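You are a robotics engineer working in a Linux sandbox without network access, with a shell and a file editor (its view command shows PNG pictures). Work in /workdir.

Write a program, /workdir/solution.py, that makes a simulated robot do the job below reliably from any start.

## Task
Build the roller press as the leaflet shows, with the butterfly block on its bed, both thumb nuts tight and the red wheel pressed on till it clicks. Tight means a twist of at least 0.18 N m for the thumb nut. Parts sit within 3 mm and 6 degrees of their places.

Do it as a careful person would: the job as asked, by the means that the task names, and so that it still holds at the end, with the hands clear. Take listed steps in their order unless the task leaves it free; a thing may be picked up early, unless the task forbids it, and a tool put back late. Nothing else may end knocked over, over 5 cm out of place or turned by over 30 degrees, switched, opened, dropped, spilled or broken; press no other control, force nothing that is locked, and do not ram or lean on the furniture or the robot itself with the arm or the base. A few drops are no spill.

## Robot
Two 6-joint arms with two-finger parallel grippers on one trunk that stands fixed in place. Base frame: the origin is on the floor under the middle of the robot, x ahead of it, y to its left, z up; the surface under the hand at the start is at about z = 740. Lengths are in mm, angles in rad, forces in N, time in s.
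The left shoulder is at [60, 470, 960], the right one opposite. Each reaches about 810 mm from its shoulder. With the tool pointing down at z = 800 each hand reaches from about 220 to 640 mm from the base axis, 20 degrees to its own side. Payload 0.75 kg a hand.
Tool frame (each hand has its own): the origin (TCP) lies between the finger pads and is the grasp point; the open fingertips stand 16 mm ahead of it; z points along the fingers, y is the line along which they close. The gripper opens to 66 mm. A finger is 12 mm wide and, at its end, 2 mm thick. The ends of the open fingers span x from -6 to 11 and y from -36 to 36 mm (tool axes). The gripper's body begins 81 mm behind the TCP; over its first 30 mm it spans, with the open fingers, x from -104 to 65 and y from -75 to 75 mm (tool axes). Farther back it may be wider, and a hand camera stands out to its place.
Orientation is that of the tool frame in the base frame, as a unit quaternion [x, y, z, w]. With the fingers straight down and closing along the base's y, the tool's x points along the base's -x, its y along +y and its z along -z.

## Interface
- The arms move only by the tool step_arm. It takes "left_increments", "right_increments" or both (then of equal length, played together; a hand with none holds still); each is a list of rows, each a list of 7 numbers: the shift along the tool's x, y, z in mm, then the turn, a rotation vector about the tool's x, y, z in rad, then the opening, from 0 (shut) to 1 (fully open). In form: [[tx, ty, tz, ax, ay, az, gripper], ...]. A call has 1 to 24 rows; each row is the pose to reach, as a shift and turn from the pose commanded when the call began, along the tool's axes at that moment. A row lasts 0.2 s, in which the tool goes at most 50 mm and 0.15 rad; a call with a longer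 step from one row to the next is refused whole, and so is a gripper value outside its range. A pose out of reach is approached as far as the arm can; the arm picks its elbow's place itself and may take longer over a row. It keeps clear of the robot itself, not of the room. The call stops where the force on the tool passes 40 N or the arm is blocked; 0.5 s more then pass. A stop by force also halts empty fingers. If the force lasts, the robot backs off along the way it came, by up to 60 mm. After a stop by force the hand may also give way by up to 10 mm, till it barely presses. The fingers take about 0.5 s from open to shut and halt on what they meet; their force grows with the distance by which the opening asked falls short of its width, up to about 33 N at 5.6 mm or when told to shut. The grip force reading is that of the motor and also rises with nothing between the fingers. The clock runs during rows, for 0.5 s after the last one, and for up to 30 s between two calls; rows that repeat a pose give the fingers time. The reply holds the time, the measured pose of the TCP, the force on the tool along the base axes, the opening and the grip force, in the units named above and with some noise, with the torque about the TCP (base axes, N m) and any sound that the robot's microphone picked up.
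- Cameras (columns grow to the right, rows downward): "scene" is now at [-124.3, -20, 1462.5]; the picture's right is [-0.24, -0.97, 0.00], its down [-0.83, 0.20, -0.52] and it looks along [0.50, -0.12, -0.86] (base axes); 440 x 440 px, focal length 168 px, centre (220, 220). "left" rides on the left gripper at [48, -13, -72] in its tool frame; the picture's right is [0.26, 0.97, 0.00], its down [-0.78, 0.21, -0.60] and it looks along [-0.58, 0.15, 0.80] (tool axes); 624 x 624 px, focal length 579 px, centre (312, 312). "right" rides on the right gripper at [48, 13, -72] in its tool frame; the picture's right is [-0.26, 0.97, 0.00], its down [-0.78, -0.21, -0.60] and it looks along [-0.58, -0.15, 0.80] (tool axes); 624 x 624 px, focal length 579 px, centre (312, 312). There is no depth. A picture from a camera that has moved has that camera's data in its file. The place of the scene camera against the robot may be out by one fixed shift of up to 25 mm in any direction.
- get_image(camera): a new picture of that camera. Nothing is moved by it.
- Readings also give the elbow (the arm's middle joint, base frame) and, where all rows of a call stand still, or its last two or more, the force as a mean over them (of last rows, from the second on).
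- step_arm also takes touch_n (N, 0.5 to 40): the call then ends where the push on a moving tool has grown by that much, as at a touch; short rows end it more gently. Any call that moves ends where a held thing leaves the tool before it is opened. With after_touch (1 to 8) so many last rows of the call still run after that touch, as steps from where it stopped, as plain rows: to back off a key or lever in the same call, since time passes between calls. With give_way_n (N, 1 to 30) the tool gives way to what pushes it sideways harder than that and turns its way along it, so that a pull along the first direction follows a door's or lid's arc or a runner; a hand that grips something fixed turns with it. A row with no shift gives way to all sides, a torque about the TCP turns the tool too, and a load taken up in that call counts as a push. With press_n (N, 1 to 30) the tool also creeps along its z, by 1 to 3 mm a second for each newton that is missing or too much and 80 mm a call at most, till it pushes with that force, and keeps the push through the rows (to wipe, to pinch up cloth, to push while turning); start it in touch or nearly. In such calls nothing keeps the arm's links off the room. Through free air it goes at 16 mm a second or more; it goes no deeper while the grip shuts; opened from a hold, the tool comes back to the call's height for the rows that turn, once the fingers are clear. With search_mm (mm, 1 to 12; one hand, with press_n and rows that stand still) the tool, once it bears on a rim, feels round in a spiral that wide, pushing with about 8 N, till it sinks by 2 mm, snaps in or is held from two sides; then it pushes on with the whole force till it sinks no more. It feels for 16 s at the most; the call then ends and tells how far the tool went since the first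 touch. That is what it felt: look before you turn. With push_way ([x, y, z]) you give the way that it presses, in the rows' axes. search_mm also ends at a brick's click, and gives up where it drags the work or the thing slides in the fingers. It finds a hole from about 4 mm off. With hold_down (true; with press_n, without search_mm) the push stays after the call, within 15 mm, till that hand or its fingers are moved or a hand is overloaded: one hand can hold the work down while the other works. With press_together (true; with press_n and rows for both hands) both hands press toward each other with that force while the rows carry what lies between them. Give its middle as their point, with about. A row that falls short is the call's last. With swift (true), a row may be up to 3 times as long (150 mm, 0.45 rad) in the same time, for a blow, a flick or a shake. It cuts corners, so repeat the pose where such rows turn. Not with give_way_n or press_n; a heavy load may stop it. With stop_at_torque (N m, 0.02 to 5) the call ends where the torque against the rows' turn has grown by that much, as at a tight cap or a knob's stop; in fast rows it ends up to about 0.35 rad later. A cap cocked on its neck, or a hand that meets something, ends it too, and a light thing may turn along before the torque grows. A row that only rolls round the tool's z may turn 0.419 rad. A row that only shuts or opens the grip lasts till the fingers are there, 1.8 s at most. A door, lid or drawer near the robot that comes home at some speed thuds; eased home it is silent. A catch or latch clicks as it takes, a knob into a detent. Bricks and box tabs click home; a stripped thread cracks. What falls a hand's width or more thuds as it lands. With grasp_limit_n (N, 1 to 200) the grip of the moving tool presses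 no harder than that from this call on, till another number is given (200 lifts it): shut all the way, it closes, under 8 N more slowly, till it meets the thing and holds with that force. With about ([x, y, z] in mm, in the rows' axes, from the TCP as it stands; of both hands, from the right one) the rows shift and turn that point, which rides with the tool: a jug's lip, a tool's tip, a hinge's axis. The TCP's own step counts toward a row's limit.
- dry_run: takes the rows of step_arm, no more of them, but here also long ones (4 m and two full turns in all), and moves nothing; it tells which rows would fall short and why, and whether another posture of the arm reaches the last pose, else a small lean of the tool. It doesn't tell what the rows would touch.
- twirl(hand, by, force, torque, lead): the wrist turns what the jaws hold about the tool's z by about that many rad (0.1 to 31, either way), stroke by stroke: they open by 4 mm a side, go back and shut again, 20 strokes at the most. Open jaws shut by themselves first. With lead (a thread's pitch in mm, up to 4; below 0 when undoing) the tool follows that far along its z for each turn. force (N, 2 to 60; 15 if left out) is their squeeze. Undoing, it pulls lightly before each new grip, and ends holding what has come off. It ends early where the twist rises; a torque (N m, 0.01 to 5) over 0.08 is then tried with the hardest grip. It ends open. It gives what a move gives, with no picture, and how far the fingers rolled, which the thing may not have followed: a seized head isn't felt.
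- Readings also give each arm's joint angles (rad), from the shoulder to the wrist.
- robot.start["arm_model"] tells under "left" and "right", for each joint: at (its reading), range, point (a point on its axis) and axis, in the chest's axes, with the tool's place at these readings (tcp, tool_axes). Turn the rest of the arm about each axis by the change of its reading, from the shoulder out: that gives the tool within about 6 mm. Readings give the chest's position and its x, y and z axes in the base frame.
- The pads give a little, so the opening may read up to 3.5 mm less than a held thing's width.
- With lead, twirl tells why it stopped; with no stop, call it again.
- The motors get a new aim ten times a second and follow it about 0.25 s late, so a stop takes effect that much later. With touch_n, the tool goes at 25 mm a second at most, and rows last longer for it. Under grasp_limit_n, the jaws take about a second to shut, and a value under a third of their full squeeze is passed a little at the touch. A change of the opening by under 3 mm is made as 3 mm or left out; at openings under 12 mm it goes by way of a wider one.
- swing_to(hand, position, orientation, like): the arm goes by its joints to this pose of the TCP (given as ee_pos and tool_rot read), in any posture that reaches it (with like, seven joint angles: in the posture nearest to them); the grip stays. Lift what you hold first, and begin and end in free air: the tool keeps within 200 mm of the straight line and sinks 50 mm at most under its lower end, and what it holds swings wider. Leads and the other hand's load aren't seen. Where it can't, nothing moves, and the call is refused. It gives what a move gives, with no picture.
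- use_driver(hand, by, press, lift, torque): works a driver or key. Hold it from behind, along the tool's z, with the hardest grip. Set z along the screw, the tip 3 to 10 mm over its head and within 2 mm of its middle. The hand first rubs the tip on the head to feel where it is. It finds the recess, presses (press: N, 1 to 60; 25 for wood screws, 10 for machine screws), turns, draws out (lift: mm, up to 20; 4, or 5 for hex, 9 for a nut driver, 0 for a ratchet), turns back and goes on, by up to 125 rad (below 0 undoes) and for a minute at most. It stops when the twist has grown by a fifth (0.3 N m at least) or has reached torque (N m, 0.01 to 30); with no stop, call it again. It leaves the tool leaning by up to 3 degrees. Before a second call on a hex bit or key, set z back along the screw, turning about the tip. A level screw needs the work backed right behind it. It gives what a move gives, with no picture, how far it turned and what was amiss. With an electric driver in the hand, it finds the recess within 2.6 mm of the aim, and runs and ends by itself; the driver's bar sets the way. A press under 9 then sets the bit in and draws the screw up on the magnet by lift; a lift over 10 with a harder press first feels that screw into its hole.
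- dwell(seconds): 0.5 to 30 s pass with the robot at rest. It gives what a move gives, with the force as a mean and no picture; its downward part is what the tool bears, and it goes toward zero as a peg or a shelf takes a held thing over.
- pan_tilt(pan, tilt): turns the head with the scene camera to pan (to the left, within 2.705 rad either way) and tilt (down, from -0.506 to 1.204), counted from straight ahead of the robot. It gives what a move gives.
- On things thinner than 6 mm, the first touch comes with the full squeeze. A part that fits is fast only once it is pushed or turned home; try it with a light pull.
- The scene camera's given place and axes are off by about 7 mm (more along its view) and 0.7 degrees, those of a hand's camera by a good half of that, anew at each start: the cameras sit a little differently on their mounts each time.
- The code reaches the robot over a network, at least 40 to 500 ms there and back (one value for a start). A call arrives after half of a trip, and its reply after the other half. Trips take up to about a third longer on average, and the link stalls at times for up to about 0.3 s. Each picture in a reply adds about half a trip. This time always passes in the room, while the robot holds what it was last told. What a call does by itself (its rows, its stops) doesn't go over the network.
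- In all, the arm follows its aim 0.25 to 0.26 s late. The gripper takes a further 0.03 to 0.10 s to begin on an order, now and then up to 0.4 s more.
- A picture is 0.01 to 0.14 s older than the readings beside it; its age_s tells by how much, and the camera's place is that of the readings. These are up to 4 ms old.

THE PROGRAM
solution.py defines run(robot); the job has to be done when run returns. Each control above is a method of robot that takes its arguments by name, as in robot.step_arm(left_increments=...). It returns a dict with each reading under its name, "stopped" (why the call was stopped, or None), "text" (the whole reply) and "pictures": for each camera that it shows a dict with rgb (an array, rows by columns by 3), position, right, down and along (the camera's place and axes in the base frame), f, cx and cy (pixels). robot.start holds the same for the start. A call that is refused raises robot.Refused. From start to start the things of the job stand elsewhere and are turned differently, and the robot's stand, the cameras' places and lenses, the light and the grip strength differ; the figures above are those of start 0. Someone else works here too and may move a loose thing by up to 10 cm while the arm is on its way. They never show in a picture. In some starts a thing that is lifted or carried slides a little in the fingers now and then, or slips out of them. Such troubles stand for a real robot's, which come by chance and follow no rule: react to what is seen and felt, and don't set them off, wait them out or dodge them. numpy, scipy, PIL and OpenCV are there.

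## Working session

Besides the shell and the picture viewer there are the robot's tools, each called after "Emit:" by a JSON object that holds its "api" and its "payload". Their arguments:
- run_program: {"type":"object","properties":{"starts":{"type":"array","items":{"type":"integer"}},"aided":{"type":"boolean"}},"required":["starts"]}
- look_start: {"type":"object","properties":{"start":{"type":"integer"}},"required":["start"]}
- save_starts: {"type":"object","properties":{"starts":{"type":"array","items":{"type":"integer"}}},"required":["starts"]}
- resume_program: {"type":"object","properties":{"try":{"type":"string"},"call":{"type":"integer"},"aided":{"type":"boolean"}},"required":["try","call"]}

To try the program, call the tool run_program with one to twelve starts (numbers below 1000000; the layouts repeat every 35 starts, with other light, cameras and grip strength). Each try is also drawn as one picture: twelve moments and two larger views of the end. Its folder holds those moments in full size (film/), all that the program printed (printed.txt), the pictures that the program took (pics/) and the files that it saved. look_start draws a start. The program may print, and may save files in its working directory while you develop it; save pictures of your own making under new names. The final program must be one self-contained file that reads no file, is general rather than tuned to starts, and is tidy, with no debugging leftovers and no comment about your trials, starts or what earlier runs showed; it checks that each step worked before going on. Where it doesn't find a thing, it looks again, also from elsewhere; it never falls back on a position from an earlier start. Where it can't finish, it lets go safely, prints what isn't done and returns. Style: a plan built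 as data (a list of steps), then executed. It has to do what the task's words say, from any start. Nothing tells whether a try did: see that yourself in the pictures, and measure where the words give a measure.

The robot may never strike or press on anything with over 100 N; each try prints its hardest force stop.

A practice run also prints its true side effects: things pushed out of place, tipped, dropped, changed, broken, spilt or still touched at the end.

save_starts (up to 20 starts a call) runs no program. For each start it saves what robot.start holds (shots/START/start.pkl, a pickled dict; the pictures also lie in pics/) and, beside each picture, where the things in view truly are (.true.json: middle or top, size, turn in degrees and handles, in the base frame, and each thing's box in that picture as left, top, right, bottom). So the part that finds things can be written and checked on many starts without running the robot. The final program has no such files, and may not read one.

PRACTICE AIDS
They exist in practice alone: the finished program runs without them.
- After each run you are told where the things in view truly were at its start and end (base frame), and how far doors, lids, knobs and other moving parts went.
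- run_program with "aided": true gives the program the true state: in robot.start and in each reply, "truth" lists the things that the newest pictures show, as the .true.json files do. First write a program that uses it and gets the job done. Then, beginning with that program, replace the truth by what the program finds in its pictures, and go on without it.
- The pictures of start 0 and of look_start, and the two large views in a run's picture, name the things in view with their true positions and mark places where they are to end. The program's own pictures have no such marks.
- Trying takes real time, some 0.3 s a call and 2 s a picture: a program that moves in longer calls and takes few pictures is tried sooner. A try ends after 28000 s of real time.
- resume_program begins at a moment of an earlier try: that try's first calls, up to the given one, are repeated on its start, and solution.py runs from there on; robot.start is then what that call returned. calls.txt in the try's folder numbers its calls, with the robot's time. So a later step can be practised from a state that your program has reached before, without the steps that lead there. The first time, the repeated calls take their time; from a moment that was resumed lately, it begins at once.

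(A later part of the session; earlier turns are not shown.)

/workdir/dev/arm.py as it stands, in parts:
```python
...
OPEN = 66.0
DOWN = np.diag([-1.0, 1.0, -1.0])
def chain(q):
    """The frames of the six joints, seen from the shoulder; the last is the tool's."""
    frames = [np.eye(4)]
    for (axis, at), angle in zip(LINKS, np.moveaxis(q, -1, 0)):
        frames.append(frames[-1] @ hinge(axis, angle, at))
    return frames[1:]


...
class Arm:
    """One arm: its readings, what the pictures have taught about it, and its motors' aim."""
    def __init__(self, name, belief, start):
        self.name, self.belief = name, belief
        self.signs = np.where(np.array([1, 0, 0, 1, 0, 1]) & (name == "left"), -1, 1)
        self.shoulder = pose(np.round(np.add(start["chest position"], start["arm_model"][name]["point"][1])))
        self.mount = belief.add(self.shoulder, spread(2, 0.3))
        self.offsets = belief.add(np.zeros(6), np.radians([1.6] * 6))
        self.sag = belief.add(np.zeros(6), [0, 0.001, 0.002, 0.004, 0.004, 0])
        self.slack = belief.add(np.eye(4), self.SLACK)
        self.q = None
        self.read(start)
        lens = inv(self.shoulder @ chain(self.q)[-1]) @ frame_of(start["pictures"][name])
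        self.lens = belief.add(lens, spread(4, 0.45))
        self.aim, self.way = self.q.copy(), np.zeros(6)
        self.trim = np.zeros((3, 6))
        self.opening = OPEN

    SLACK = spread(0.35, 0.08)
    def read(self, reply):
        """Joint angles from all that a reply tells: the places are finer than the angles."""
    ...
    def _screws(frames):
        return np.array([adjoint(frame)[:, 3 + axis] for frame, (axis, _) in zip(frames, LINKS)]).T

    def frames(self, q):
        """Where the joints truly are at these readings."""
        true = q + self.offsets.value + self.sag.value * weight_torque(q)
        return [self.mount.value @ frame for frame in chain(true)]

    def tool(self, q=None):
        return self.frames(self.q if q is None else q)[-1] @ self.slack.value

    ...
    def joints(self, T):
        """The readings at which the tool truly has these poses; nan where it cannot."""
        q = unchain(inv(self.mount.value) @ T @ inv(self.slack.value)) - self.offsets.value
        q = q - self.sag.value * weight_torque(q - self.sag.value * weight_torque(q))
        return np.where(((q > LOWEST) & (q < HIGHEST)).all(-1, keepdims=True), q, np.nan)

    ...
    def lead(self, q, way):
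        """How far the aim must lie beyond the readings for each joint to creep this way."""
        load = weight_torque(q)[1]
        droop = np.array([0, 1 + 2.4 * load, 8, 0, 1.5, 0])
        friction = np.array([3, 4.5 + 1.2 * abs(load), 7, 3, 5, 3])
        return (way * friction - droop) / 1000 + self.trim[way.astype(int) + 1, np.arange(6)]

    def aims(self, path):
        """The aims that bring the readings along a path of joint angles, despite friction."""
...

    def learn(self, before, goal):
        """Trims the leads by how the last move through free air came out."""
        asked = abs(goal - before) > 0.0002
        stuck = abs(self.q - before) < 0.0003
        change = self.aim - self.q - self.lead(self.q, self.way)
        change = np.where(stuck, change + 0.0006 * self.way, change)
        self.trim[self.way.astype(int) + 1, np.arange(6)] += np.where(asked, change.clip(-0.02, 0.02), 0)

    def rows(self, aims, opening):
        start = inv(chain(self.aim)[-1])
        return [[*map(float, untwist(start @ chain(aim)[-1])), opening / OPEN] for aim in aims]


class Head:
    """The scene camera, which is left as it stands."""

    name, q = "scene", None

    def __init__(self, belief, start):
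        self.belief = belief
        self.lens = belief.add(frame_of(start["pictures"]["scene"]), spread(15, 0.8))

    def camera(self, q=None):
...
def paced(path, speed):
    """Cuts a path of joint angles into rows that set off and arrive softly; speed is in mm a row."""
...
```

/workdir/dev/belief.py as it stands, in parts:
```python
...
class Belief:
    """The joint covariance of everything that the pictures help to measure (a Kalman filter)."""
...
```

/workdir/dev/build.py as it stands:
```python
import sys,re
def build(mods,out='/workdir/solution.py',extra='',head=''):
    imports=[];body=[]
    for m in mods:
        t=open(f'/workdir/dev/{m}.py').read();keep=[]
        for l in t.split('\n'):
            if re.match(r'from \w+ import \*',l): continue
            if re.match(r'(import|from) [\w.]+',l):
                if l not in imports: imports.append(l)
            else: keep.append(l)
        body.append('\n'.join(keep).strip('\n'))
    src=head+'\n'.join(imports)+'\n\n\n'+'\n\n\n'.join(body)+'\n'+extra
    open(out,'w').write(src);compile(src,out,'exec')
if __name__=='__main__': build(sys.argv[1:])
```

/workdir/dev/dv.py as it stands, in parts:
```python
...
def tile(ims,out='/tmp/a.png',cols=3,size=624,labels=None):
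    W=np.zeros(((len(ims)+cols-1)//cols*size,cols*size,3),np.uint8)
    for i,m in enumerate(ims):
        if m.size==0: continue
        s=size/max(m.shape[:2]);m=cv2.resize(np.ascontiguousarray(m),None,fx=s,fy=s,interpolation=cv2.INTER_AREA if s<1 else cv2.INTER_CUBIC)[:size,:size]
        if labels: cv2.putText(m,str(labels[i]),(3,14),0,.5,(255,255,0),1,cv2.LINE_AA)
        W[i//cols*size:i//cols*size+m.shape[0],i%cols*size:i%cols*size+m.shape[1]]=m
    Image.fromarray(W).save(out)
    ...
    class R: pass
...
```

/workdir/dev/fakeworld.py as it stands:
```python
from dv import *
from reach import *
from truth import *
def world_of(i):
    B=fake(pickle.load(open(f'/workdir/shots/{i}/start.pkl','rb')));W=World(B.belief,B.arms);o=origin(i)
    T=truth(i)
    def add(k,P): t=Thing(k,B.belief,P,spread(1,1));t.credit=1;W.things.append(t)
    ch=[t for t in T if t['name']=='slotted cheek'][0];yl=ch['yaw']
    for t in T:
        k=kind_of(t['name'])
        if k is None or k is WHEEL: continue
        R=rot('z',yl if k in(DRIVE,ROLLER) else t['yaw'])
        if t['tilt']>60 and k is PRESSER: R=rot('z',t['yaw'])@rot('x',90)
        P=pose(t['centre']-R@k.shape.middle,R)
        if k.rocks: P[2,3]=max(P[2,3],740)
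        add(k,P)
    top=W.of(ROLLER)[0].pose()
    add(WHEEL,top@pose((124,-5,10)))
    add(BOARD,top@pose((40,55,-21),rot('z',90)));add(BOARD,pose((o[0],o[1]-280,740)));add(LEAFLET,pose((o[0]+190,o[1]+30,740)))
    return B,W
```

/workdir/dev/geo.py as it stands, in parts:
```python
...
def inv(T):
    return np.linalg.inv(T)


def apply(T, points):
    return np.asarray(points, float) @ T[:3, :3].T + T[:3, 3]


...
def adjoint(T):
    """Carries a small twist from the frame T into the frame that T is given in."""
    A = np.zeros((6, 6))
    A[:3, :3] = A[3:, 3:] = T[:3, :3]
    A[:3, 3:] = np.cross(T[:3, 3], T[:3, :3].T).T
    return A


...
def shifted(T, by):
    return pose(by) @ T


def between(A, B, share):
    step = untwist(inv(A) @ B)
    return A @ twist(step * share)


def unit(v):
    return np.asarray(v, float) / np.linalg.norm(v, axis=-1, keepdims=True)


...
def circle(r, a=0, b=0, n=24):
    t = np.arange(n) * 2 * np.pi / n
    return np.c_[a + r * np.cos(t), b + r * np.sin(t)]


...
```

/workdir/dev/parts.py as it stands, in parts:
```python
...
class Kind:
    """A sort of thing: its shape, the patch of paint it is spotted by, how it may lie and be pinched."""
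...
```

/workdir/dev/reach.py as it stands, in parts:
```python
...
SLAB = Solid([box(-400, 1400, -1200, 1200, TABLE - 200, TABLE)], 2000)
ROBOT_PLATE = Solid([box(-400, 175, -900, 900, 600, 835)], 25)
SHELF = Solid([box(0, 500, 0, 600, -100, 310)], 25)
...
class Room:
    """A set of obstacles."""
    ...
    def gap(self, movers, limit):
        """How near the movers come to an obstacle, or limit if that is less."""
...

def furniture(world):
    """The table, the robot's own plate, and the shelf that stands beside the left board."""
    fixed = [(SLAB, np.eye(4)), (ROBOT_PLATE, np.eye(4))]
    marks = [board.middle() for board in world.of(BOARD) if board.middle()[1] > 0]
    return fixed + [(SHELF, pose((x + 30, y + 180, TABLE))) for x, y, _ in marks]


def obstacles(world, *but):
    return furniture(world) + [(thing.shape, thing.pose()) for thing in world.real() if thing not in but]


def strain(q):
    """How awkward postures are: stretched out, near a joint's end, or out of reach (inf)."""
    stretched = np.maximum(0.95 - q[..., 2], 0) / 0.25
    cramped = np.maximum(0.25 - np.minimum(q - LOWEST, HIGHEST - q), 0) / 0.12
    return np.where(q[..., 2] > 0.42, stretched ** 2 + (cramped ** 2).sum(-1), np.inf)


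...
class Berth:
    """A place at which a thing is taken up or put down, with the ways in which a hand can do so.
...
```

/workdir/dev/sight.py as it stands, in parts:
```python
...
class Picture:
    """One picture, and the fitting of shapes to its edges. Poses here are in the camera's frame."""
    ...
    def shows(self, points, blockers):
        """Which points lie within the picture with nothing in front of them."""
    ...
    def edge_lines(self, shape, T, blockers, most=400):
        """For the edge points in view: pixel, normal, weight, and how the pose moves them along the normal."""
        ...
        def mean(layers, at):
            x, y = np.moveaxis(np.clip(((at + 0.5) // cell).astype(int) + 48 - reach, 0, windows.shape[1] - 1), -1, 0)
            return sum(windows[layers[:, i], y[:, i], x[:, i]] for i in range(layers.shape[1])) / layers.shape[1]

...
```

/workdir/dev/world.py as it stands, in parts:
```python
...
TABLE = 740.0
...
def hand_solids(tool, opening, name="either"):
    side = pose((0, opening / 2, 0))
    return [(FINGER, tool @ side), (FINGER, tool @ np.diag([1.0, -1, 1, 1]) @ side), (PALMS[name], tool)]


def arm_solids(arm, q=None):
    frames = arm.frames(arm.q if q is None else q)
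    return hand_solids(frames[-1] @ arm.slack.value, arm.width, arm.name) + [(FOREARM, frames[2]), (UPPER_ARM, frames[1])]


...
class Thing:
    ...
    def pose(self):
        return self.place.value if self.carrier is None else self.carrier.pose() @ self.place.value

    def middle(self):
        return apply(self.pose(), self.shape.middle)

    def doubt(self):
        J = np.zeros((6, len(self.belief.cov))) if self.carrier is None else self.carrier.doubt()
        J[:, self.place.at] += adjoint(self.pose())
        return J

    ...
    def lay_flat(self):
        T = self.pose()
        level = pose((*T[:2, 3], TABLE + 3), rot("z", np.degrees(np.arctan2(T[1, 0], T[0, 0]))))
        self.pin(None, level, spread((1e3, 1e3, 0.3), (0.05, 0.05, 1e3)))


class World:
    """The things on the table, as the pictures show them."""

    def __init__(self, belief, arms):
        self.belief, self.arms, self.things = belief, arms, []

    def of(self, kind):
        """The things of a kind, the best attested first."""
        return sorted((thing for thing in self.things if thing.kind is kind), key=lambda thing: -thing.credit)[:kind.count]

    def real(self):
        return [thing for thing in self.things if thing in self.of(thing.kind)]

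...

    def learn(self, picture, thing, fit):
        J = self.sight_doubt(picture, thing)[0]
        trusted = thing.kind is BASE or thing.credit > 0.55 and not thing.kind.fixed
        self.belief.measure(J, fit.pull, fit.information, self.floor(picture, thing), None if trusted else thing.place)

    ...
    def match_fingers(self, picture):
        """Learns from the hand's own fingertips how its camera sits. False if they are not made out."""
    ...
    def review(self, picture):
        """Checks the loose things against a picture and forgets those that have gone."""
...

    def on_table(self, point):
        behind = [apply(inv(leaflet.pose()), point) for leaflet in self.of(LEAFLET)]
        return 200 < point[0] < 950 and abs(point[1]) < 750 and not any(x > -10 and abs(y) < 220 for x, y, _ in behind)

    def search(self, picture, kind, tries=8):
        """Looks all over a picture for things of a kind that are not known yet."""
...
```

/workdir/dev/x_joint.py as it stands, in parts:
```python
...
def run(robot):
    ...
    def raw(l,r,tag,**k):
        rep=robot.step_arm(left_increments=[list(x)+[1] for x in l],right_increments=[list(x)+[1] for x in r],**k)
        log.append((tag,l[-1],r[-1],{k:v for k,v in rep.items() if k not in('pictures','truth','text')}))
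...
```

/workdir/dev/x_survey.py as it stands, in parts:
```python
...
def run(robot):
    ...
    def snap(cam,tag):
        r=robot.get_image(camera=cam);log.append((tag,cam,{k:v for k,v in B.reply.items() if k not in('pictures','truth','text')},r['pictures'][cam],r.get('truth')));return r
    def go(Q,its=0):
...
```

```bash
cat /tmp/bash_jobs.1000/ebb67d1a1523/stdout
```

```text
0 [ 502 -100] [-95  45] 150 2 2 3 -12 2 -10 7 4 3 0 2 1 0 4 5 0 [] 29s
1 [ 402 -100] [-125   60] -90 0 0 3 5 0 1 1 3 4 0 1 1 0 3 3 0 [] 29s
2 [452 -50] [-125   15] 89 0 0 3 5 0 0 2 3 -12 0 2 2 0 3 4 0 [] 29s
3 [402 -50] [-125   30] 89 0 0 2 4 0 1 0 3 3 0 2 1 0 3 3 0 [] 30s
4 [452 -50] [-125   45] 89 0 0 5 2 0 0 2 4 3 0 3 1 0 -11 0 0 ['thumb nut'] 30s
5 [ 452 -100] [-125   45] -90 1 0 3 -12 0 1 5 3 5 0 1 2 0 3 3 1 [] 31s
6 [452 -50] [-125   15] 89 0 0 3 -11 0 0 1 3 3 0 2 1 0 4 3 0 [] 30s
7 [452 -50] [-125   15] 89 0 0 5 3 0 0 1 3 2 0 2 6 0 3 3 0 [] 29s
8 [552 -50] [-110  -30] 180 2 7 -11 -11 0 -10 6 4 3 3 1 2 0 3 0 0 [] 30s
9 [452 -50] [-125   15] -90 0 0 3 3 0 1 2 3 3 0 1 2 0 3 4 2 [] 30s
10 [452 -50] [-125   30] -90 0 0 4 3 0 1 2 3 3 0 1 2 0 3 0 2 [] 28s
11 [452 -50] [-125   15] 89 0 0 4 3 0 0 1 3 2 0 2 1 0 4 3 0 [] 26s
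12 [452 -50] [-125   15] 89 0 0 3 3 0 0 1 3 3 0 2 1 0 4 0 0 [] 27s
13 [452 -50] [-125   30] 89 0 0 3 2 0 0 2 3 3 0 2 1 0 0 0 0 [] 28s
14 [ 452 -100] [-110   75] 180 0 0 3 4 0 4 4 4 4 0 1 1 0 0 0 0 [] 30s
15 [ 452 -100] [-125   45] -90 1 0 3 0 0 1 5 3 -12 0 1 2 0 3 0 1 [] 29s
16 [ 452 -100] [-125   60] 89 0 0 3 4 0 0 6 3 2 0 2 1 0 3 3 0 [] 28s
17 [452 -50] [-125   15] 89 0 0 3 4 0 0 2 3 3 0 2 1 0 3 3 0 [] 31s
18 [452 -50] [-125   15] -90 0 0 5 3 0 1 2 3 3 0 1 2 0 3 3 2 [] 34s
19 [452 -50] [-125   15] -90 0 0 3 3 0 1 1 3 4 0 1 2 0 3 4 4 [] 35s
20 [ 402 -150] [-125   60] -90 1 0 -11 6 0 1 3 3 2 0 1 1 0 3 3 0 [] 33s
21 [452 -50] [-125   30] 89 0 0 4 6 0 0 1 3 2 0 2 1 0 0 0 0 [] 33s
22 [452 -50] [-125   15] 89 0 0 3 -11 0 0 2 3 3 0 2 1 0 4 3 0 [] 34s
23 [452 -50] [-125   15] 89 0 0 5 3 0 0 2 3 3 0 2 1 0 3 0 0 [] 34s
24 [452 -50] [-125   15] -90 0 0 3 3 0 1 2 3 2 0 1 2 0 3 4 2 [] 34s
25 [452 -50] [-125   15] 89 0 0 5 3 0 0 1 3 3 0 2 1 0 3 3 0 [] 35s
26 [ 402 -100] [-125   60] 89 0 0 3 3 0 1 1 4 2 0 1 1 0 0 0 0 [] 34s
27 [452 -50] [-125   15] 89 0 0 -12 3 0 0 2 3 3 0 2 1 0 4 3 0 [] 29s
28 [452 -50] [-125   15] 89 0 0 3 3 0 0 1 3 3 0 2 1 0 3 0 0 [] 36s
29 [452 -50] [-125   15] 89 0 0 3 0 0 0 2 3 2 0 2 1 0 4 3 0 [] 34s
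30 [ 452 -150] [-125   60] 89 0 1 2 -11 1 1 -10 3 2 0 1 7 0 3 3 0 [] 34s
31 [402 -50] [-110   15] 80 0 0 -12 4 0 0 1 3 3 0 1 2 0 3 0 0 [] 34s
32 [452 -50] [-125   15] 89 0 0 3 3 0 0 3 3 3 0 2 1 0 4 3 0 [] 35s
33 [452 -50] [-125   15] 89 0 0 5 2 0 0 1 3 3 0 2 1 0 3 3 0 [] 34s
34 [452 -50] [-125   15] 89 0 0 2 3 0 0 2 3 2 0 2 1 0 4 3 0 [] 34s
```

```bash
cd /workdir/dev
python3 - <<'E'
t=open('arm.py').read()
t=t.replace("        self.trim = np.zeros((3, 6))\n        self.opening = OPEN\n","        self.trim, self.trim_cov = np.zeros((6, 2)), np.tile(np.diag([0.004, 0.002]) ** 2, (6, 1, 1))\n        self.opening, self.adrift = OPEN, True\n")
t=t.replace("/ 1000 + self.trim[way.astype(int) + 1, np.arange(6)]","/ 1000 + self.trim[:, 0] + way * self.trim[:, 1]")
a=t.index("    def learn(");b=t.index("    def rows(")
t=t[:a]+'''    def learn(self, before, goal):
        """Trims the leads by how the last move through free air came out."""
        asked, stuck = abs(goal - before) > 0.0002, abs(self.q - before) < 0.0002
        miss = self.aim - self.q - self.lead(self.q, self.way) + 0.0005 * self.way * stuck
        far = min(np.linalg.norm(goal - before) / 0.4, 1)
        self.trim_cov += np.diag(np.array([0.0003, 0.0003]) ** 2 + far * np.array([0.002, 0.001]) ** 2)
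        noise = np.where(np.arange(6) < 3, 0.0002, 0.002) + 0.001 * np.minimum(abs(goal - before) / 0.05, 1)
        for j in np.flatnonzero(asked & (abs(miss) < 0.03)):
            tie = self.trim_cov[j] @ (1, self.way[j])
            gain = tie / (tie @ (1, self.way[j]) + noise[j] ** 2)
            self.trim[j] += gain * miss[j]
            self.trim_cov[j] -= np.outer(gain, tie)

    def without_wrist(self, point, target):
        """The joints that bring a point of the tool to a target nearby, with the wrist left as it is."""
        q = self.q.copy()
        for _ in range(3):
            at = apply(self.tool(q), point)
            q[:3] += np.linalg.solve((adjoint(pose(-at)) @ self._screws(self.frames(q)))[:3, :3], target - at)
        return q

'''+t[b:]
t=t.replace("self.opening, self.adrift = OPEN, True","self.opening = OPEN")
open('arm.py','w').write(t)
E
cat > body.py <<'E'
from arm import *


class Trouble(Exception):
    """Something did not go as planned; the step may be tried again."""


class Body:
    """Moves the arms and keeps their readings up to date."""

    def __init__(self, robot):
        self.robot, self.belief = robot, Belief()
        self.arms = [Arm(name, self.belief, robot.start) for name in ("left", "right")]
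        self.left, self.right = self.arms
        self.reply = robot.start

    def other(self, arm):
        return self.right if arm is self.left else self.left

    def note(self, reply):
        self.reply = reply
        for arm in self.arms:
            arm.read(reply)
        return reply

    def send(self, aims, **options):
        """Sends rows of aims for one arm or both."""
        for first in range(0, max(map(len, aims.values())), 24):
            batch = {arm: rows[first:first + 24] for arm, rows in aims.items()}
            rows = {arm.name + "_increments": arm.rows(batch[arm], arm.opening) for arm in batch}
            stopped = self.note(self.robot.step_arm(**rows, **options))["stopped"]
            for arm in batch:
                arm.aim = batch[arm][-1]
            if stopped:
                for arm in batch:
                    self.regain(arm)
                raise Trouble(stopped)

    def regain(self, arm):
        """Sets the aim anew, to where the arm is, after the robot has moved it by itself."""
        arm.way = np.zeros(6)
        arm.aim = arm.q + arm.lead(arm.q, arm.way)
        T = arm.shoulder @ chain(arm.aim)[-1]
        self.note(self.robot.swing_to(hand=arm.name, position=T[:3, 3].tolist(),
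                                      orientation=Rotation.from_matrix(T[:3, :3]).as_quat().tolist(),
                                      like=np.insert(arm.aim * arm.signs, 2, 0).tolist()))

    def follow(self, arm, path, speed=30.0, free=True, **options):
        """Moves along a path of joint angles; a move through free air teaches about the friction."""
        if np.isnan(path).any():
            raise Trouble("a pose is out of reach")
        before = arm.q
        aims, arm.way = arm.aims(paced([arm.q, *path], speed))
        self.send({arm: aims}, **options)
        if free:
            arm.learn(before, path[-1])

    def line(self, arm, T, speed=12.0, **options):
        """Moves the tool straight to a pose."""
        self.follow(arm, arm.joints(np.array([between(arm.tool(), T, k / 6) for k in range(1, 7)])), speed, **options)

    def relax(self, arm, joints=slice(None), **options):
        """Puts the aim where it pulls the joints neither way, so that they do not creep."""
        aim = arm.aim.copy()
        aim[joints] = (arm.q + arm.lead(arm.q, np.zeros(6)))[joints]
        self.send({arm: [(arm.aim + aim) / 2, aim]}, **options)

    def nudge(self, arm, point, target, within=0.15, rounds=6):
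        """Brings a point of the tool to a target by the three large joints, which move without jerks."""
        for _ in range(rounds):
            miss = target - apply(arm.tool(), point)
            if np.linalg.norm(miss * (1, 1, 0.3)) < within:
                return
            self.follow(arm, [arm.without_wrist(point, target)], 3.0)

    def grip(self, arm, opening, **options):
        arm.opening = opening
        self.send({arm: [arm.aim]}, **options)
E
cat >> reach.py <<'E'


def movers(arm, q, held):
    """The parts of an arm that may meet something, with what it holds."""
    solids = arm_solids(arm, q)[:4]
    return solids + [(thing.shape, solids[2][1] @ thing.place.value) for thing in held]


def route(arm, goal, room, held, margin=18.0):
    """A path of joint angles to the goal that keeps clear of the room, or None."""
    ends = [(arm.tool(q)[:3, 3], room.gap(movers(arm, q, held), margin)) for q in (arm.q, goal)]

    def clear(a, b):
        count = int(abs(b - a) @ (600, 600, 450, 200, 250, 120) / 25) + 2
        for q in np.random.default_rng(0).permutation(np.linspace(a, b, count)[1:]):
            solids = movers(arm, q, held)
            need = min(margin, *(0.6 * gap + 0.15 * np.linalg.norm(solids[2][1][:3, 3] - at) for at, gap in ends))
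            if room.gap(solids, need) < need:
                return False
        return True

    def raised(q, up, back):
        T = arm.tool(q)
        home = unit((arm.shoulder - T)[:3, 3] * (1, 1, 0))
        return arm.joints(shifted(T, back * home + (0, 0, up)))

    def ways_out(q):
        steps = [raised(q, *by) for by in ((40, 0), (50, 25), (110, 0), (110, 60), (190, 110))]
        steps = [step for step in steps if abs(step - q).max() < 1]
        return [[]] + [[step] for step in steps] + [steps[:1] + steps[-1:]]

    clear_between = functools.cache(lambda a, b: clear(np.array(a), np.array(b)))
    paths = [[arm.q, *out, *over, *back[::-1], goal] for out in ways_out(arm.q) for back in ways_out(goal)
             for over in ([], [parked(arm)])]
    for path in sorted(paths, key=lambda path: np.linalg.norm(np.diff(path, axis=0)[:, :3], axis=1).sum()):
        if all(clear_between(tuple(a), tuple(b)) for a, b in zip(path, path[1:])):
            return path[1:]
    return None


def parked(arm):
    return arm.joints(pose((290, 0.9 * arm.shoulder[1, 3], 1020), DOWN))


def views(arm, focus, bearings, slopes, distances):
    """The joints and the camera poses at which an arm's camera looks at the focus."""
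    ahead = np.degrees(np.arctan2(*(focus - arm.shoulder[:3, 3])[1::-1]))
    turns = Rotation.from_euler("ZY", [(ahead + b, s) for b in bearings for s in slopes], degrees=True).as_matrix()
    cameras = np.array([pose(focus - d * R[:, 0], R[:, [1, 2, 0]]) for R in turns for d in distances])
    q = arm.joints(cameras @ inv(arm.lens.value))
    easy = strain(q) < 3
    return q[easy], cameras[easy]
E
cat > scout.py <<'E'
from reach import *
from body import *


class Scout:
    """Takes the arms about safely and finds things with their cameras."""

    def __init__(self, robot):
        self.robot, self.body = robot, Body(robot)
        self.world = World(self.body.belief, self.body.arms)
        self.head = Head(self.body.belief, robot.start)
        self.lenses = {arm: Picture(robot.start["pictures"][arm.name], arm, []) for arm in self.body.arms}

    def look(self, eye):
        return self.world.picture(self.robot.get_image(camera=eye.name)["pictures"][eye.name], eye)

    def held(self, arm):
        return [thing for thing in self.world.things if thing.carrier is arm]

    def room(self, arm, *but):
        return Room(obstacles(self.world, *self.held(arm), *but) + arm_solids(self.body.other(arm)))

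    def go(self, arm, q):
        """Takes an arm to a posture by a clear path; the other arm makes way if need be."""
        path = route(arm, q, self.room(arm), self.held(arm))
        other = self.body.other(arm)
        if path is None and abs(other.q - parked(other)).max() > 0.1:
            self.go(other, parked(other))
            path = route(arm, q, self.room(arm), self.held(arm))
        if path is None:
            raise Trouble(f"no clear path for the {arm.name} arm")
        self.body.follow(arm, path)

    def sight(self, arm, camera, points, blockers):
        """Which points an arm's camera would show from a pose."""
        back = inv(camera)
        fingers = [(solid, T, 2) for solid, T in hand_solids(inv(arm.lens.value), arm.width)[:2]]
        return self.lenses[arm].shows(apply(back, points), fingers + [(solid, back @ T, 1) for solid, T in blockers])

    def visit(self, arm, choices, also=()):
        """Takes an arm to the first of some postures that is clear, also of the solids given. False if none is."""
        room = Room(obstacles(self.world, *self.held(arm)) + arm_solids(self.body.other(arm)) + list(also))
        for q in choices:
            if room.gap(movers(arm, q, self.held(arm)), 25) >= 25:
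                path = route(arm, q, self.room(arm), self.held(arm))
                if path is not None:
                    self.body.follow(arm, path)
                    self.body.relax(arm)
                    return True
        return False

    def face(self, arm, focus, subjects, also=(), bearings=range(-60, 61, 15), slopes=(25, 35, 45, 55), distances=(230, 280, 330, 390)):
        """Turns an arm's camera on the focus from where it best shows the subjects' edges near there."""
        q, cameras = views(arm, focus, bearings, slopes, distances)
        standing = [(thing.shape, thing.pose()) for thing in self.world.real() if thing.carrier not in self.body.arms]
        blockers = [(shape, T) for shape, T in standing if np.linalg.norm(apply(T, shape.middle) - focus) < 200] + list(also)
        worth = np.array([1 / np.linalg.norm(camera[:3, 3] - focus) for camera in cameras]) * np.exp(-0.3 * abs(q - arm.q).max(1))
        for shape, T in subjects:
            points = apply(T, shape.probes)
            points = points[np.argsort(np.linalg.norm(points - focus, axis=1))[:300]][::4]
            others = [(solid, P) for solid, P in blockers if not np.allclose(P, T)]
            worth *= [self.sight(arm, camera, points, others).mean() + 0.02 for camera in cameras]
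        return self.visit(arm, q[np.argsort(-worth)], also)

    def study(self, eye, kinds=PARTS):
        """Takes a picture, checks the known things against it and seeks those that are missing."""
        picture = self.look(eye)
        self.world.review(picture)
        for kind in kinds:
            if sum(thing.credit > 0.6 for thing in self.world.of(kind)) < kind.count:
                self.world.search(picture, kind)

    def get_bearings(self):
        """Finds the base and its surroundings, and learns from it how the arms and cameras truly sit."""
        for arm in self.body.arms:
            self.body.follow(arm, [parked(arm)])
            self.world.match_fingers(self.look(arm))
        self.study(self.head, (LEAFLET, BASE, BOARD))
        base = self.find(BASE)
        base.lay_flat()
        for arm in self.body.arms:
            for bearing in (-35, 0, 35):
                if self.face(arm, base.middle(), [(base.shape, base.pose())], bearings=(bearing - 10, bearing, bearing + 10),
                             slopes=(40, 50, 60), distances=(300, 360)):
                    self.study(arm, (BOARD,))
            self.go(arm, parked(arm))

    def sweep(self, kinds, done, near=None, most=24):
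        """Looks over the table from one place after another, first near a point if given, till done() holds."""
        x, y = self.world.middle()
        grid = np.array([(a, b, TABLE + 15) for a in np.arange(x - 170, x + 330, 40) for b in np.arange(y - 520, y + 460, 40)])
        grid = grid[[self.world.on_table(point) for point in grid]]
        need = np.where(grid[:, 0] < x + 160, 1, 0.3)
        if near is not None:
            need = 0.02 * need + np.exp(-(np.linalg.norm(grid - near, axis=1) / 90) ** 2)
        options = []
        for arm in self.body.arms:
            for focus in grid[::5]:
                for q, camera in zip(*views(arm, focus, (-30, 0, 30), (50, 65), (320,))):
                    close = np.linalg.norm(grid - camera[:3, 3], axis=1) < 430
                    options.append((arm, q, close & self.sight(arm, camera, grid, [])))
        for _ in range(most):
            if done():
                return True
            options.sort(key=lambda option: -(option[2] @ need) * np.exp(-0.15 * abs(option[1] - option[0].q).max()))
            while options and not self.visit(options[0][0], [options[0][1]]):
                options.pop(0)
            if options:
                arm, _, shown = options.pop(0)
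                need[shown] *= 0.3
                self.study(arm, kinds)
        return done()

    def loose(self, kind, credit=0.25):
        return [thing for thing in self.world.of(kind) if thing.carrier is None and thing.credit > credit]

    def find(self, kind, near=None):
        """A loose thing of a kind; if none is known, it is looked for."""
        if not self.loose(kind) and not self.sweep([kind], lambda: self.loose(kind), near):
            raise Trouble(f"no {kind.name} is to be seen")
        return self.loose(kind)[0]

    def survey(self):
        kinds = (*PARTS, BOARD)
        self.sweep(kinds, lambda: all(len(self.loose(kind, 0.4)) == kind.count for kind in kinds), most=20)
E
python3 - <<'E'
t=open('world.py').read()
t=t.replace('''    def on_table(self''','''    def middle(self):
        """The middle of the work area, between the two boards."""
        marks = [board.middle()[:2] - (0, np.copysign(280, board.middle()[1])) for board in self.of(BOARD)]
        marks = marks or [base.middle()[:2] for base in self.of(BASE)] or [self.arms[0].shoulder[:2, 3] * (1, 0) + (400, 0)]
        return np.mean(marks, axis=0)

    def on_table(self''')
open('world.py','w').write(t)
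t=open('reach.py').read()
a=t.index("def furniture");b=t.index("def strain(")
t=t[:a]+'''def obstacles(world, *but):
    """The table, the robot's own plate, the shelf to the left of the table, and the things."""
    furniture = [(SLAB, np.eye(4)), (ROBOT_PLATE, np.eye(4)), (SHELF, pose((*world.middle() + (35, 465), TABLE)))]
    return furniture + [(thing.shape, thing.pose()) for thing in world.real() if thing not in but]


'''+t[b:]
open('reach.py','w').write(t)
E
cat > x_dev.py <<'E'
import os, sys, time, pickle, io, base64, zlib, traceback
from PIL import Image
np.set_printoptions(precision=2, suppress=True, linewidth=200)
cv2.setNumThreads(1)
G_ = globals()
def _names():
    out = {}
    for k, v in list(G_.items()):
        if isinstance(v, (Kind, Solid)) or (isinstance(v, type) and v.__module__ == Kind.__module__): out[id(v)] = k
        if isinstance(v, Kind): out[id(v.shape)] = k + '.shape'
    return out
def dumps(obj, robot):
    N = _names(); N[id(robot)] = 'ROBOT'; f = io.BytesIO(); p = pickle.Pickler(f)
    p.persistent_id = lambda o: N.get(id(o))
    class P(pickle.Pickler):
        def persistent_id(self, o): return N.get(id(o))
    P(f).dump(obj); return f.getvalue()
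def loads(b, robot):
    class U(pickle.Unpickler):
        def persistent_load(self, k): return robot if k == 'ROBOT' else eval(k, G_)
    return U(io.BytesIO(b)).load()
class Spy:
    """Counts calls and logs them."""
    def __init__(self, robot, n=0):
        self.r, self.n, self.start, self.Refused, self.truth, self.clock = robot, n, robot.start, robot.Refused, robot.start.get('truth'), 0
        self.f = open('log.txt', 'w')
    def log(self, *a): print(f'[{self.n} {self.clock:.0f}]', *a, file=self.f, flush=True)
    def __getattr__(self, name):
        def call(**k):
            self.n += 1
            r = getattr(self.r, name)(**k)
            self.clock = r.get('clock', self.clock)
            if name == 'get_image': self.truth = r.get('truth')
            if name not in ('get_image', 'step_arm', 'swing_to') or r.get('stopped') or 'sound' in r['text'].lower() and 'sound: none' not in r['text'].lower():
                self.log(name, {a: b for a, b in k.items() if 'incr' not in a}, '|'.join(l for l in r['text'].split('\n') if not l.startswith(('left_', 'right_', 'chest', 'head', 'clock'))))
            return r
        return call
def overlay(w, pic, name, things=None):
    im = cv2.resize(pic.rgb, None, fx=1.5, fy=1.5, interpolation=cv2.INTER_CUBIC)
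    for t in things or [t for t in w.real() if t.kind is not BOARD]:
        u = pic.edge_lines(t.shape, inv(pic.pose()) @ t.pose(), w.blockers(pic, t), 400)[0]
        for p in (u + .5) * 1.5 - .5: cv2.circle(im, tuple((p * 16).astype(int)), 12, (255, 0, 255), -1, cv2.LINE_AA, 4)
    Image.fromarray(im if pic.eye.name == 'scene' else im[::-1, ::-1]).save(name + '.jpg', quality=88)
def say(*a): SPY.log(*a)
def ypr(T): return Rotation.from_matrix(T[:3, :3]).as_euler('xyz', True)
def six(T): return np.r_[T[:3, 3], ypr(T)].round(1)
def spy_on(cls, name, after=None, before=None):
    f = getattr(cls, name)
    def g(self, *a, **k):
        if before: before(self, *a, **k)
        r = f(self, *a, **k)
        if after: after(self, r, *a, **k)
        return r
    setattr(cls, name, g)
def begin(robot, make):
    global SPY, JOB
    if 'STATE' in G_:
        SPY = Spy(robot, STATE_N); JOB = loads(open(STATE, 'rb').read(), SPY)
    else:
        SPY = Spy(robot); JOB = make(SPY)
    return JOB
def checkpoint(tag):
    open(f'cp_{SPY.n}.pkl', 'wb').write(dumps(JOB, SPY)); say('CHECKPOINT', tag, f'cpu {time.process_time():.0f}')
E
cat > x_try.py <<'E'
spy_on(World, 'review', after=lambda w, r, p: overlay(w, p, f'o{SPY.n:04d}'))
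def run(robot):
    S = begin(robot, Scout)
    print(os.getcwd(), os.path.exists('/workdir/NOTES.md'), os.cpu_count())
    try:
        S.get_bearings(); checkpoint('bearings')
        S.survey(); checkpoint('survey')
        for t in S.world.real(): say(t.kind.name, round(t.credit, 2), six(t.pose()))
        a = S.body.right
        for k in range(3):
            q = a.q; S.body.regain(a); say('regain', (a.q - q) * 1000)
            S.body.line(a, shifted(a.tool(), (0, 10, 10))); say(a.trim.T * 1000)
    except Exception: say(traceback.format_exc()); print(traceback.format_exc())
E
cat > mk.py <<'E'
import sys
from build import build
mods='geo belief arm body shape parts sight world reach scout'.split()+[m for m in ('hands','job') if __import__('os').path.exists(f'/workdir/dev/{m}.py')]
head='import os\nos.environ["OPENBLAS_NUM_THREADS"]="1"\n'
extra=''
if len(sys.argv)>3:
    import glob
    extra=f"\nSTATE='{glob.glob(f'/workdir/runs/{sys.argv[2]}*/cp_{sys.argv[3]}.pkl')[0]}';STATE_N={sys.argv[3]}\n"
build(mods+['x_dev',sys.argv[1]],extra=extra,head=head)
E
python3 mk.py x_try && cd .. && time python3 -c "import solution"
```

```text
real	0m0.863s
user	0m0.690s
sys	0m0.104s
```

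Emit:
{"api": "run_program", "payload": {"starts": [1], "aided": true}}

```text
start 1: the program ran to its end; ended at 184 s after 92 calls; force stops 0; side effects: none; picture: runs/014_start1/film.png
truly, at the start (base frame, mm): press base middle [412.0, -84.0, 805.0], turned 110.0 degrees; slotted cheek middle [502.0, 270.0, 796.0], turned -90.0 degrees; brass bearing middle [281.0, 256.0, 756.0], turned -54.0 degrees; pressure block middle [435.0, -220.0, 753.0], turned -168.0 degrees; bed rest middle [527.0, 110.0, 777.0], turned -90.0 degrees; slotted cheek middle [502.0, 205.0, 796.0], turned -90.0 degrees; brass bearing middle [307.0, 314.0, 754.0], turned -137.0 degrees; pressure block middle [316.0, -364.0, 759.0], turned -62.0 degrees; bed rest middle [472.0, 110.0, 777.0], turned -90.0 degrees; drive roller middle [407.0, 202.0, 761.0], turned 180.0 degrees; top roller middle [347.0, 220.0, 761.0], turned -179.0 degrees; press bed middle [447.0, -295.0, 759.0], turned -90.0 degrees; butterfly printing block middle [709.0, -435.0, 747.0], turned 161.0 degrees; press bridge middle [447.0, -382.0, 758.0], turned 0.0 degrees; thumb nut middle [311.0, -316.0, 753.0], turned -121.0 degrees; thumb nut middle [303.0, -443.0, 753.0], turned -87.0 degrees
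truly, at the end (base frame, mm): press base middle [412.0, -84.0, 805.0], turned 110.0 degrees; slotted cheek middle [502.0, 270.0, 796.0], turned -90.0 degrees; brass bearing middle [281.0, 256.0, 756.0], turned -54.0 degrees; pressure block middle [435.0, -220.0, 753.0], turned -168.0 degrees; bed rest middle [527.0, 110.0, 777.0], turned -90.0 degrees; slotted cheek middle [502.0, 205.0, 796.0], turned -90.0 degrees; brass bearing middle [307.0, 314.0, 754.0], turned -137.0 degrees; pressure block middle [316.0, -364.0, 759.0], turned -62.0 degrees; bed rest middle [472.0, 110.0, 777.0], turned -90.0 degrees; drive roller middle [407.0, 202.0, 761.0], turned 180.0 degrees; top roller middle [347.0, 220.0, 761.0], turned -179.0 degrees; press bed middle [447.0, -295.0, 759.0], turned -90.0 degrees; butterfly printing block middle [709.0, -435.0, 747.0], turned 161.0 degrees; press bridge middle [447.0, -382.0, 758.0], turned 0.0 degrees; thumb nut middle [311.0, -316.0, 753.0], turned -121.0 degrees; thumb nut middle [303.0, -443.0, 753.0], turned -87.0 degrees
/workdir/runs/014_start1 True 2
```

```bash
cd /workdir/runs/014_start1 && cut -c1-260 log.txt; ls | tr '\n' ' '; tail -3 calls.txt
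```

```text
[26 49] CHECKPOINT bearings cpu 7
[86 177] CHECKPOINT survey cpu 47
[86 177] leaflet 1 [653.7 -80.2 747.1   0.    4.9  -5.2]
[86 177] base 1 [416.4 -82.7 742.7  -0.    0.  110. ]
[86 177] board 1 [ 407.9 -379.8  740.5   -0.2    0.2    0.4]
[86 177] wheel 1 [344.   97.9 771.9   0.    0.7 -89.3]
[86 177] top roller 1 [347.8 222.6 763.    0.   -0.8  90.8]
[86 177] cheek 1 [504.2 209.1 747.7   0.1  -0.2  90.6]
[86 177] cheek 1 [503.4 274.7 748.3   0.1  -0.3  90.6]
[86 177] bearing 1 [306.8 313.5 746.4 -10.7  10.3  43.6]
[86 177] bed rest 1 [474.6 112.9 746.5   0.4  -0.2  90.5]
[86 177] drive roller 1 [408.2 223.  762.5   0.    0.7 -89.3]
[86 177] board 1 [403.4 182.8 741.7   0.5  -0.    0.6]
[86 177] bridge 1 [ 453.4 -380.7  753.5   -0.2    0.1 -179.5]
[86 177] thumb nut 0.66 [ 309.1 -442.9  747.6   -2.2    0.9 -180. ]
[86 177] bed 0.96 [ 453.  -293.4  754.1   -0.8    0.3  -89.5]
[86 177] pressure block 0.81 [ 322.3 -364.3  746.1   -0.3    0.5  118.9]
[86 177] pressure block 0.85 [ 440.1 -219.   741.2   -0.4   -0.4   12.1]
[86 177] thumb nut 1 [ 316.  -315.4  748.2    0.9    0.8 -180. ]
[86 177] butterfly block 0.88 [ 719.2 -432.5  738.7    0.2    1.1  161.5]
[86 177] bed rest 0.87 [531.5 112.9 746.9  -1.3   0.5  90.1]
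[86 177] bearing 0.4 [ 281.3  257.9  767.9 -180.     0.3  126.9]
[87 178] regain [ 0.23 -0.01  1.19 -6.71 -0.49  2.  ]
[88 179] [[ 4.31  2.67  3.88 -6.82  2.65  4.96]
 [-1.02  2.14  0.51 -0.31 -4.18  0.01]]
[89 180] regain [ 2.1  -0.16 -0.43 -4.86  0.18  4.  ]
[90 182] [[ 3.41  3.13  2.47 -5.03  3.26  4.76]
 [-1.47  1.98  1.07  0.35 -3.8  -0.07]]
[91 183] regain [ 1.51  0.13 -0.57 -3.47  1.29  5.  ]
[92 184] [[ 1.92  2.54  3.5  -2.98  3.08  2.68]
 [-2.06  2.18  0.71  1.09 -3.9  -0.86]]
calls.txt cp_26.pkl cp_86.pkl film film.png log.txt o0005.jpg o0009.jpg o0012.jpg o0015.jpg o0019.jpg o0022.jpg o0025.jpg o0029.jpg o0032.jpg o0035.jpg o0038.jpg o0041.jpg o0044.jpg o0047.jpg o0050.jpg o0053.jpg o0056.jpg o0059.jpg o0062.jpg o0065.jpg o0068.jpg o0071.jpg o0074.jpg o0077.jpg o0080.jpg o0083.jpg o0086.jpg pics printed.txt solution.py 90 181.7 s step_arm
91 182.6 s swing_to
92 184.0 s step_arm
```

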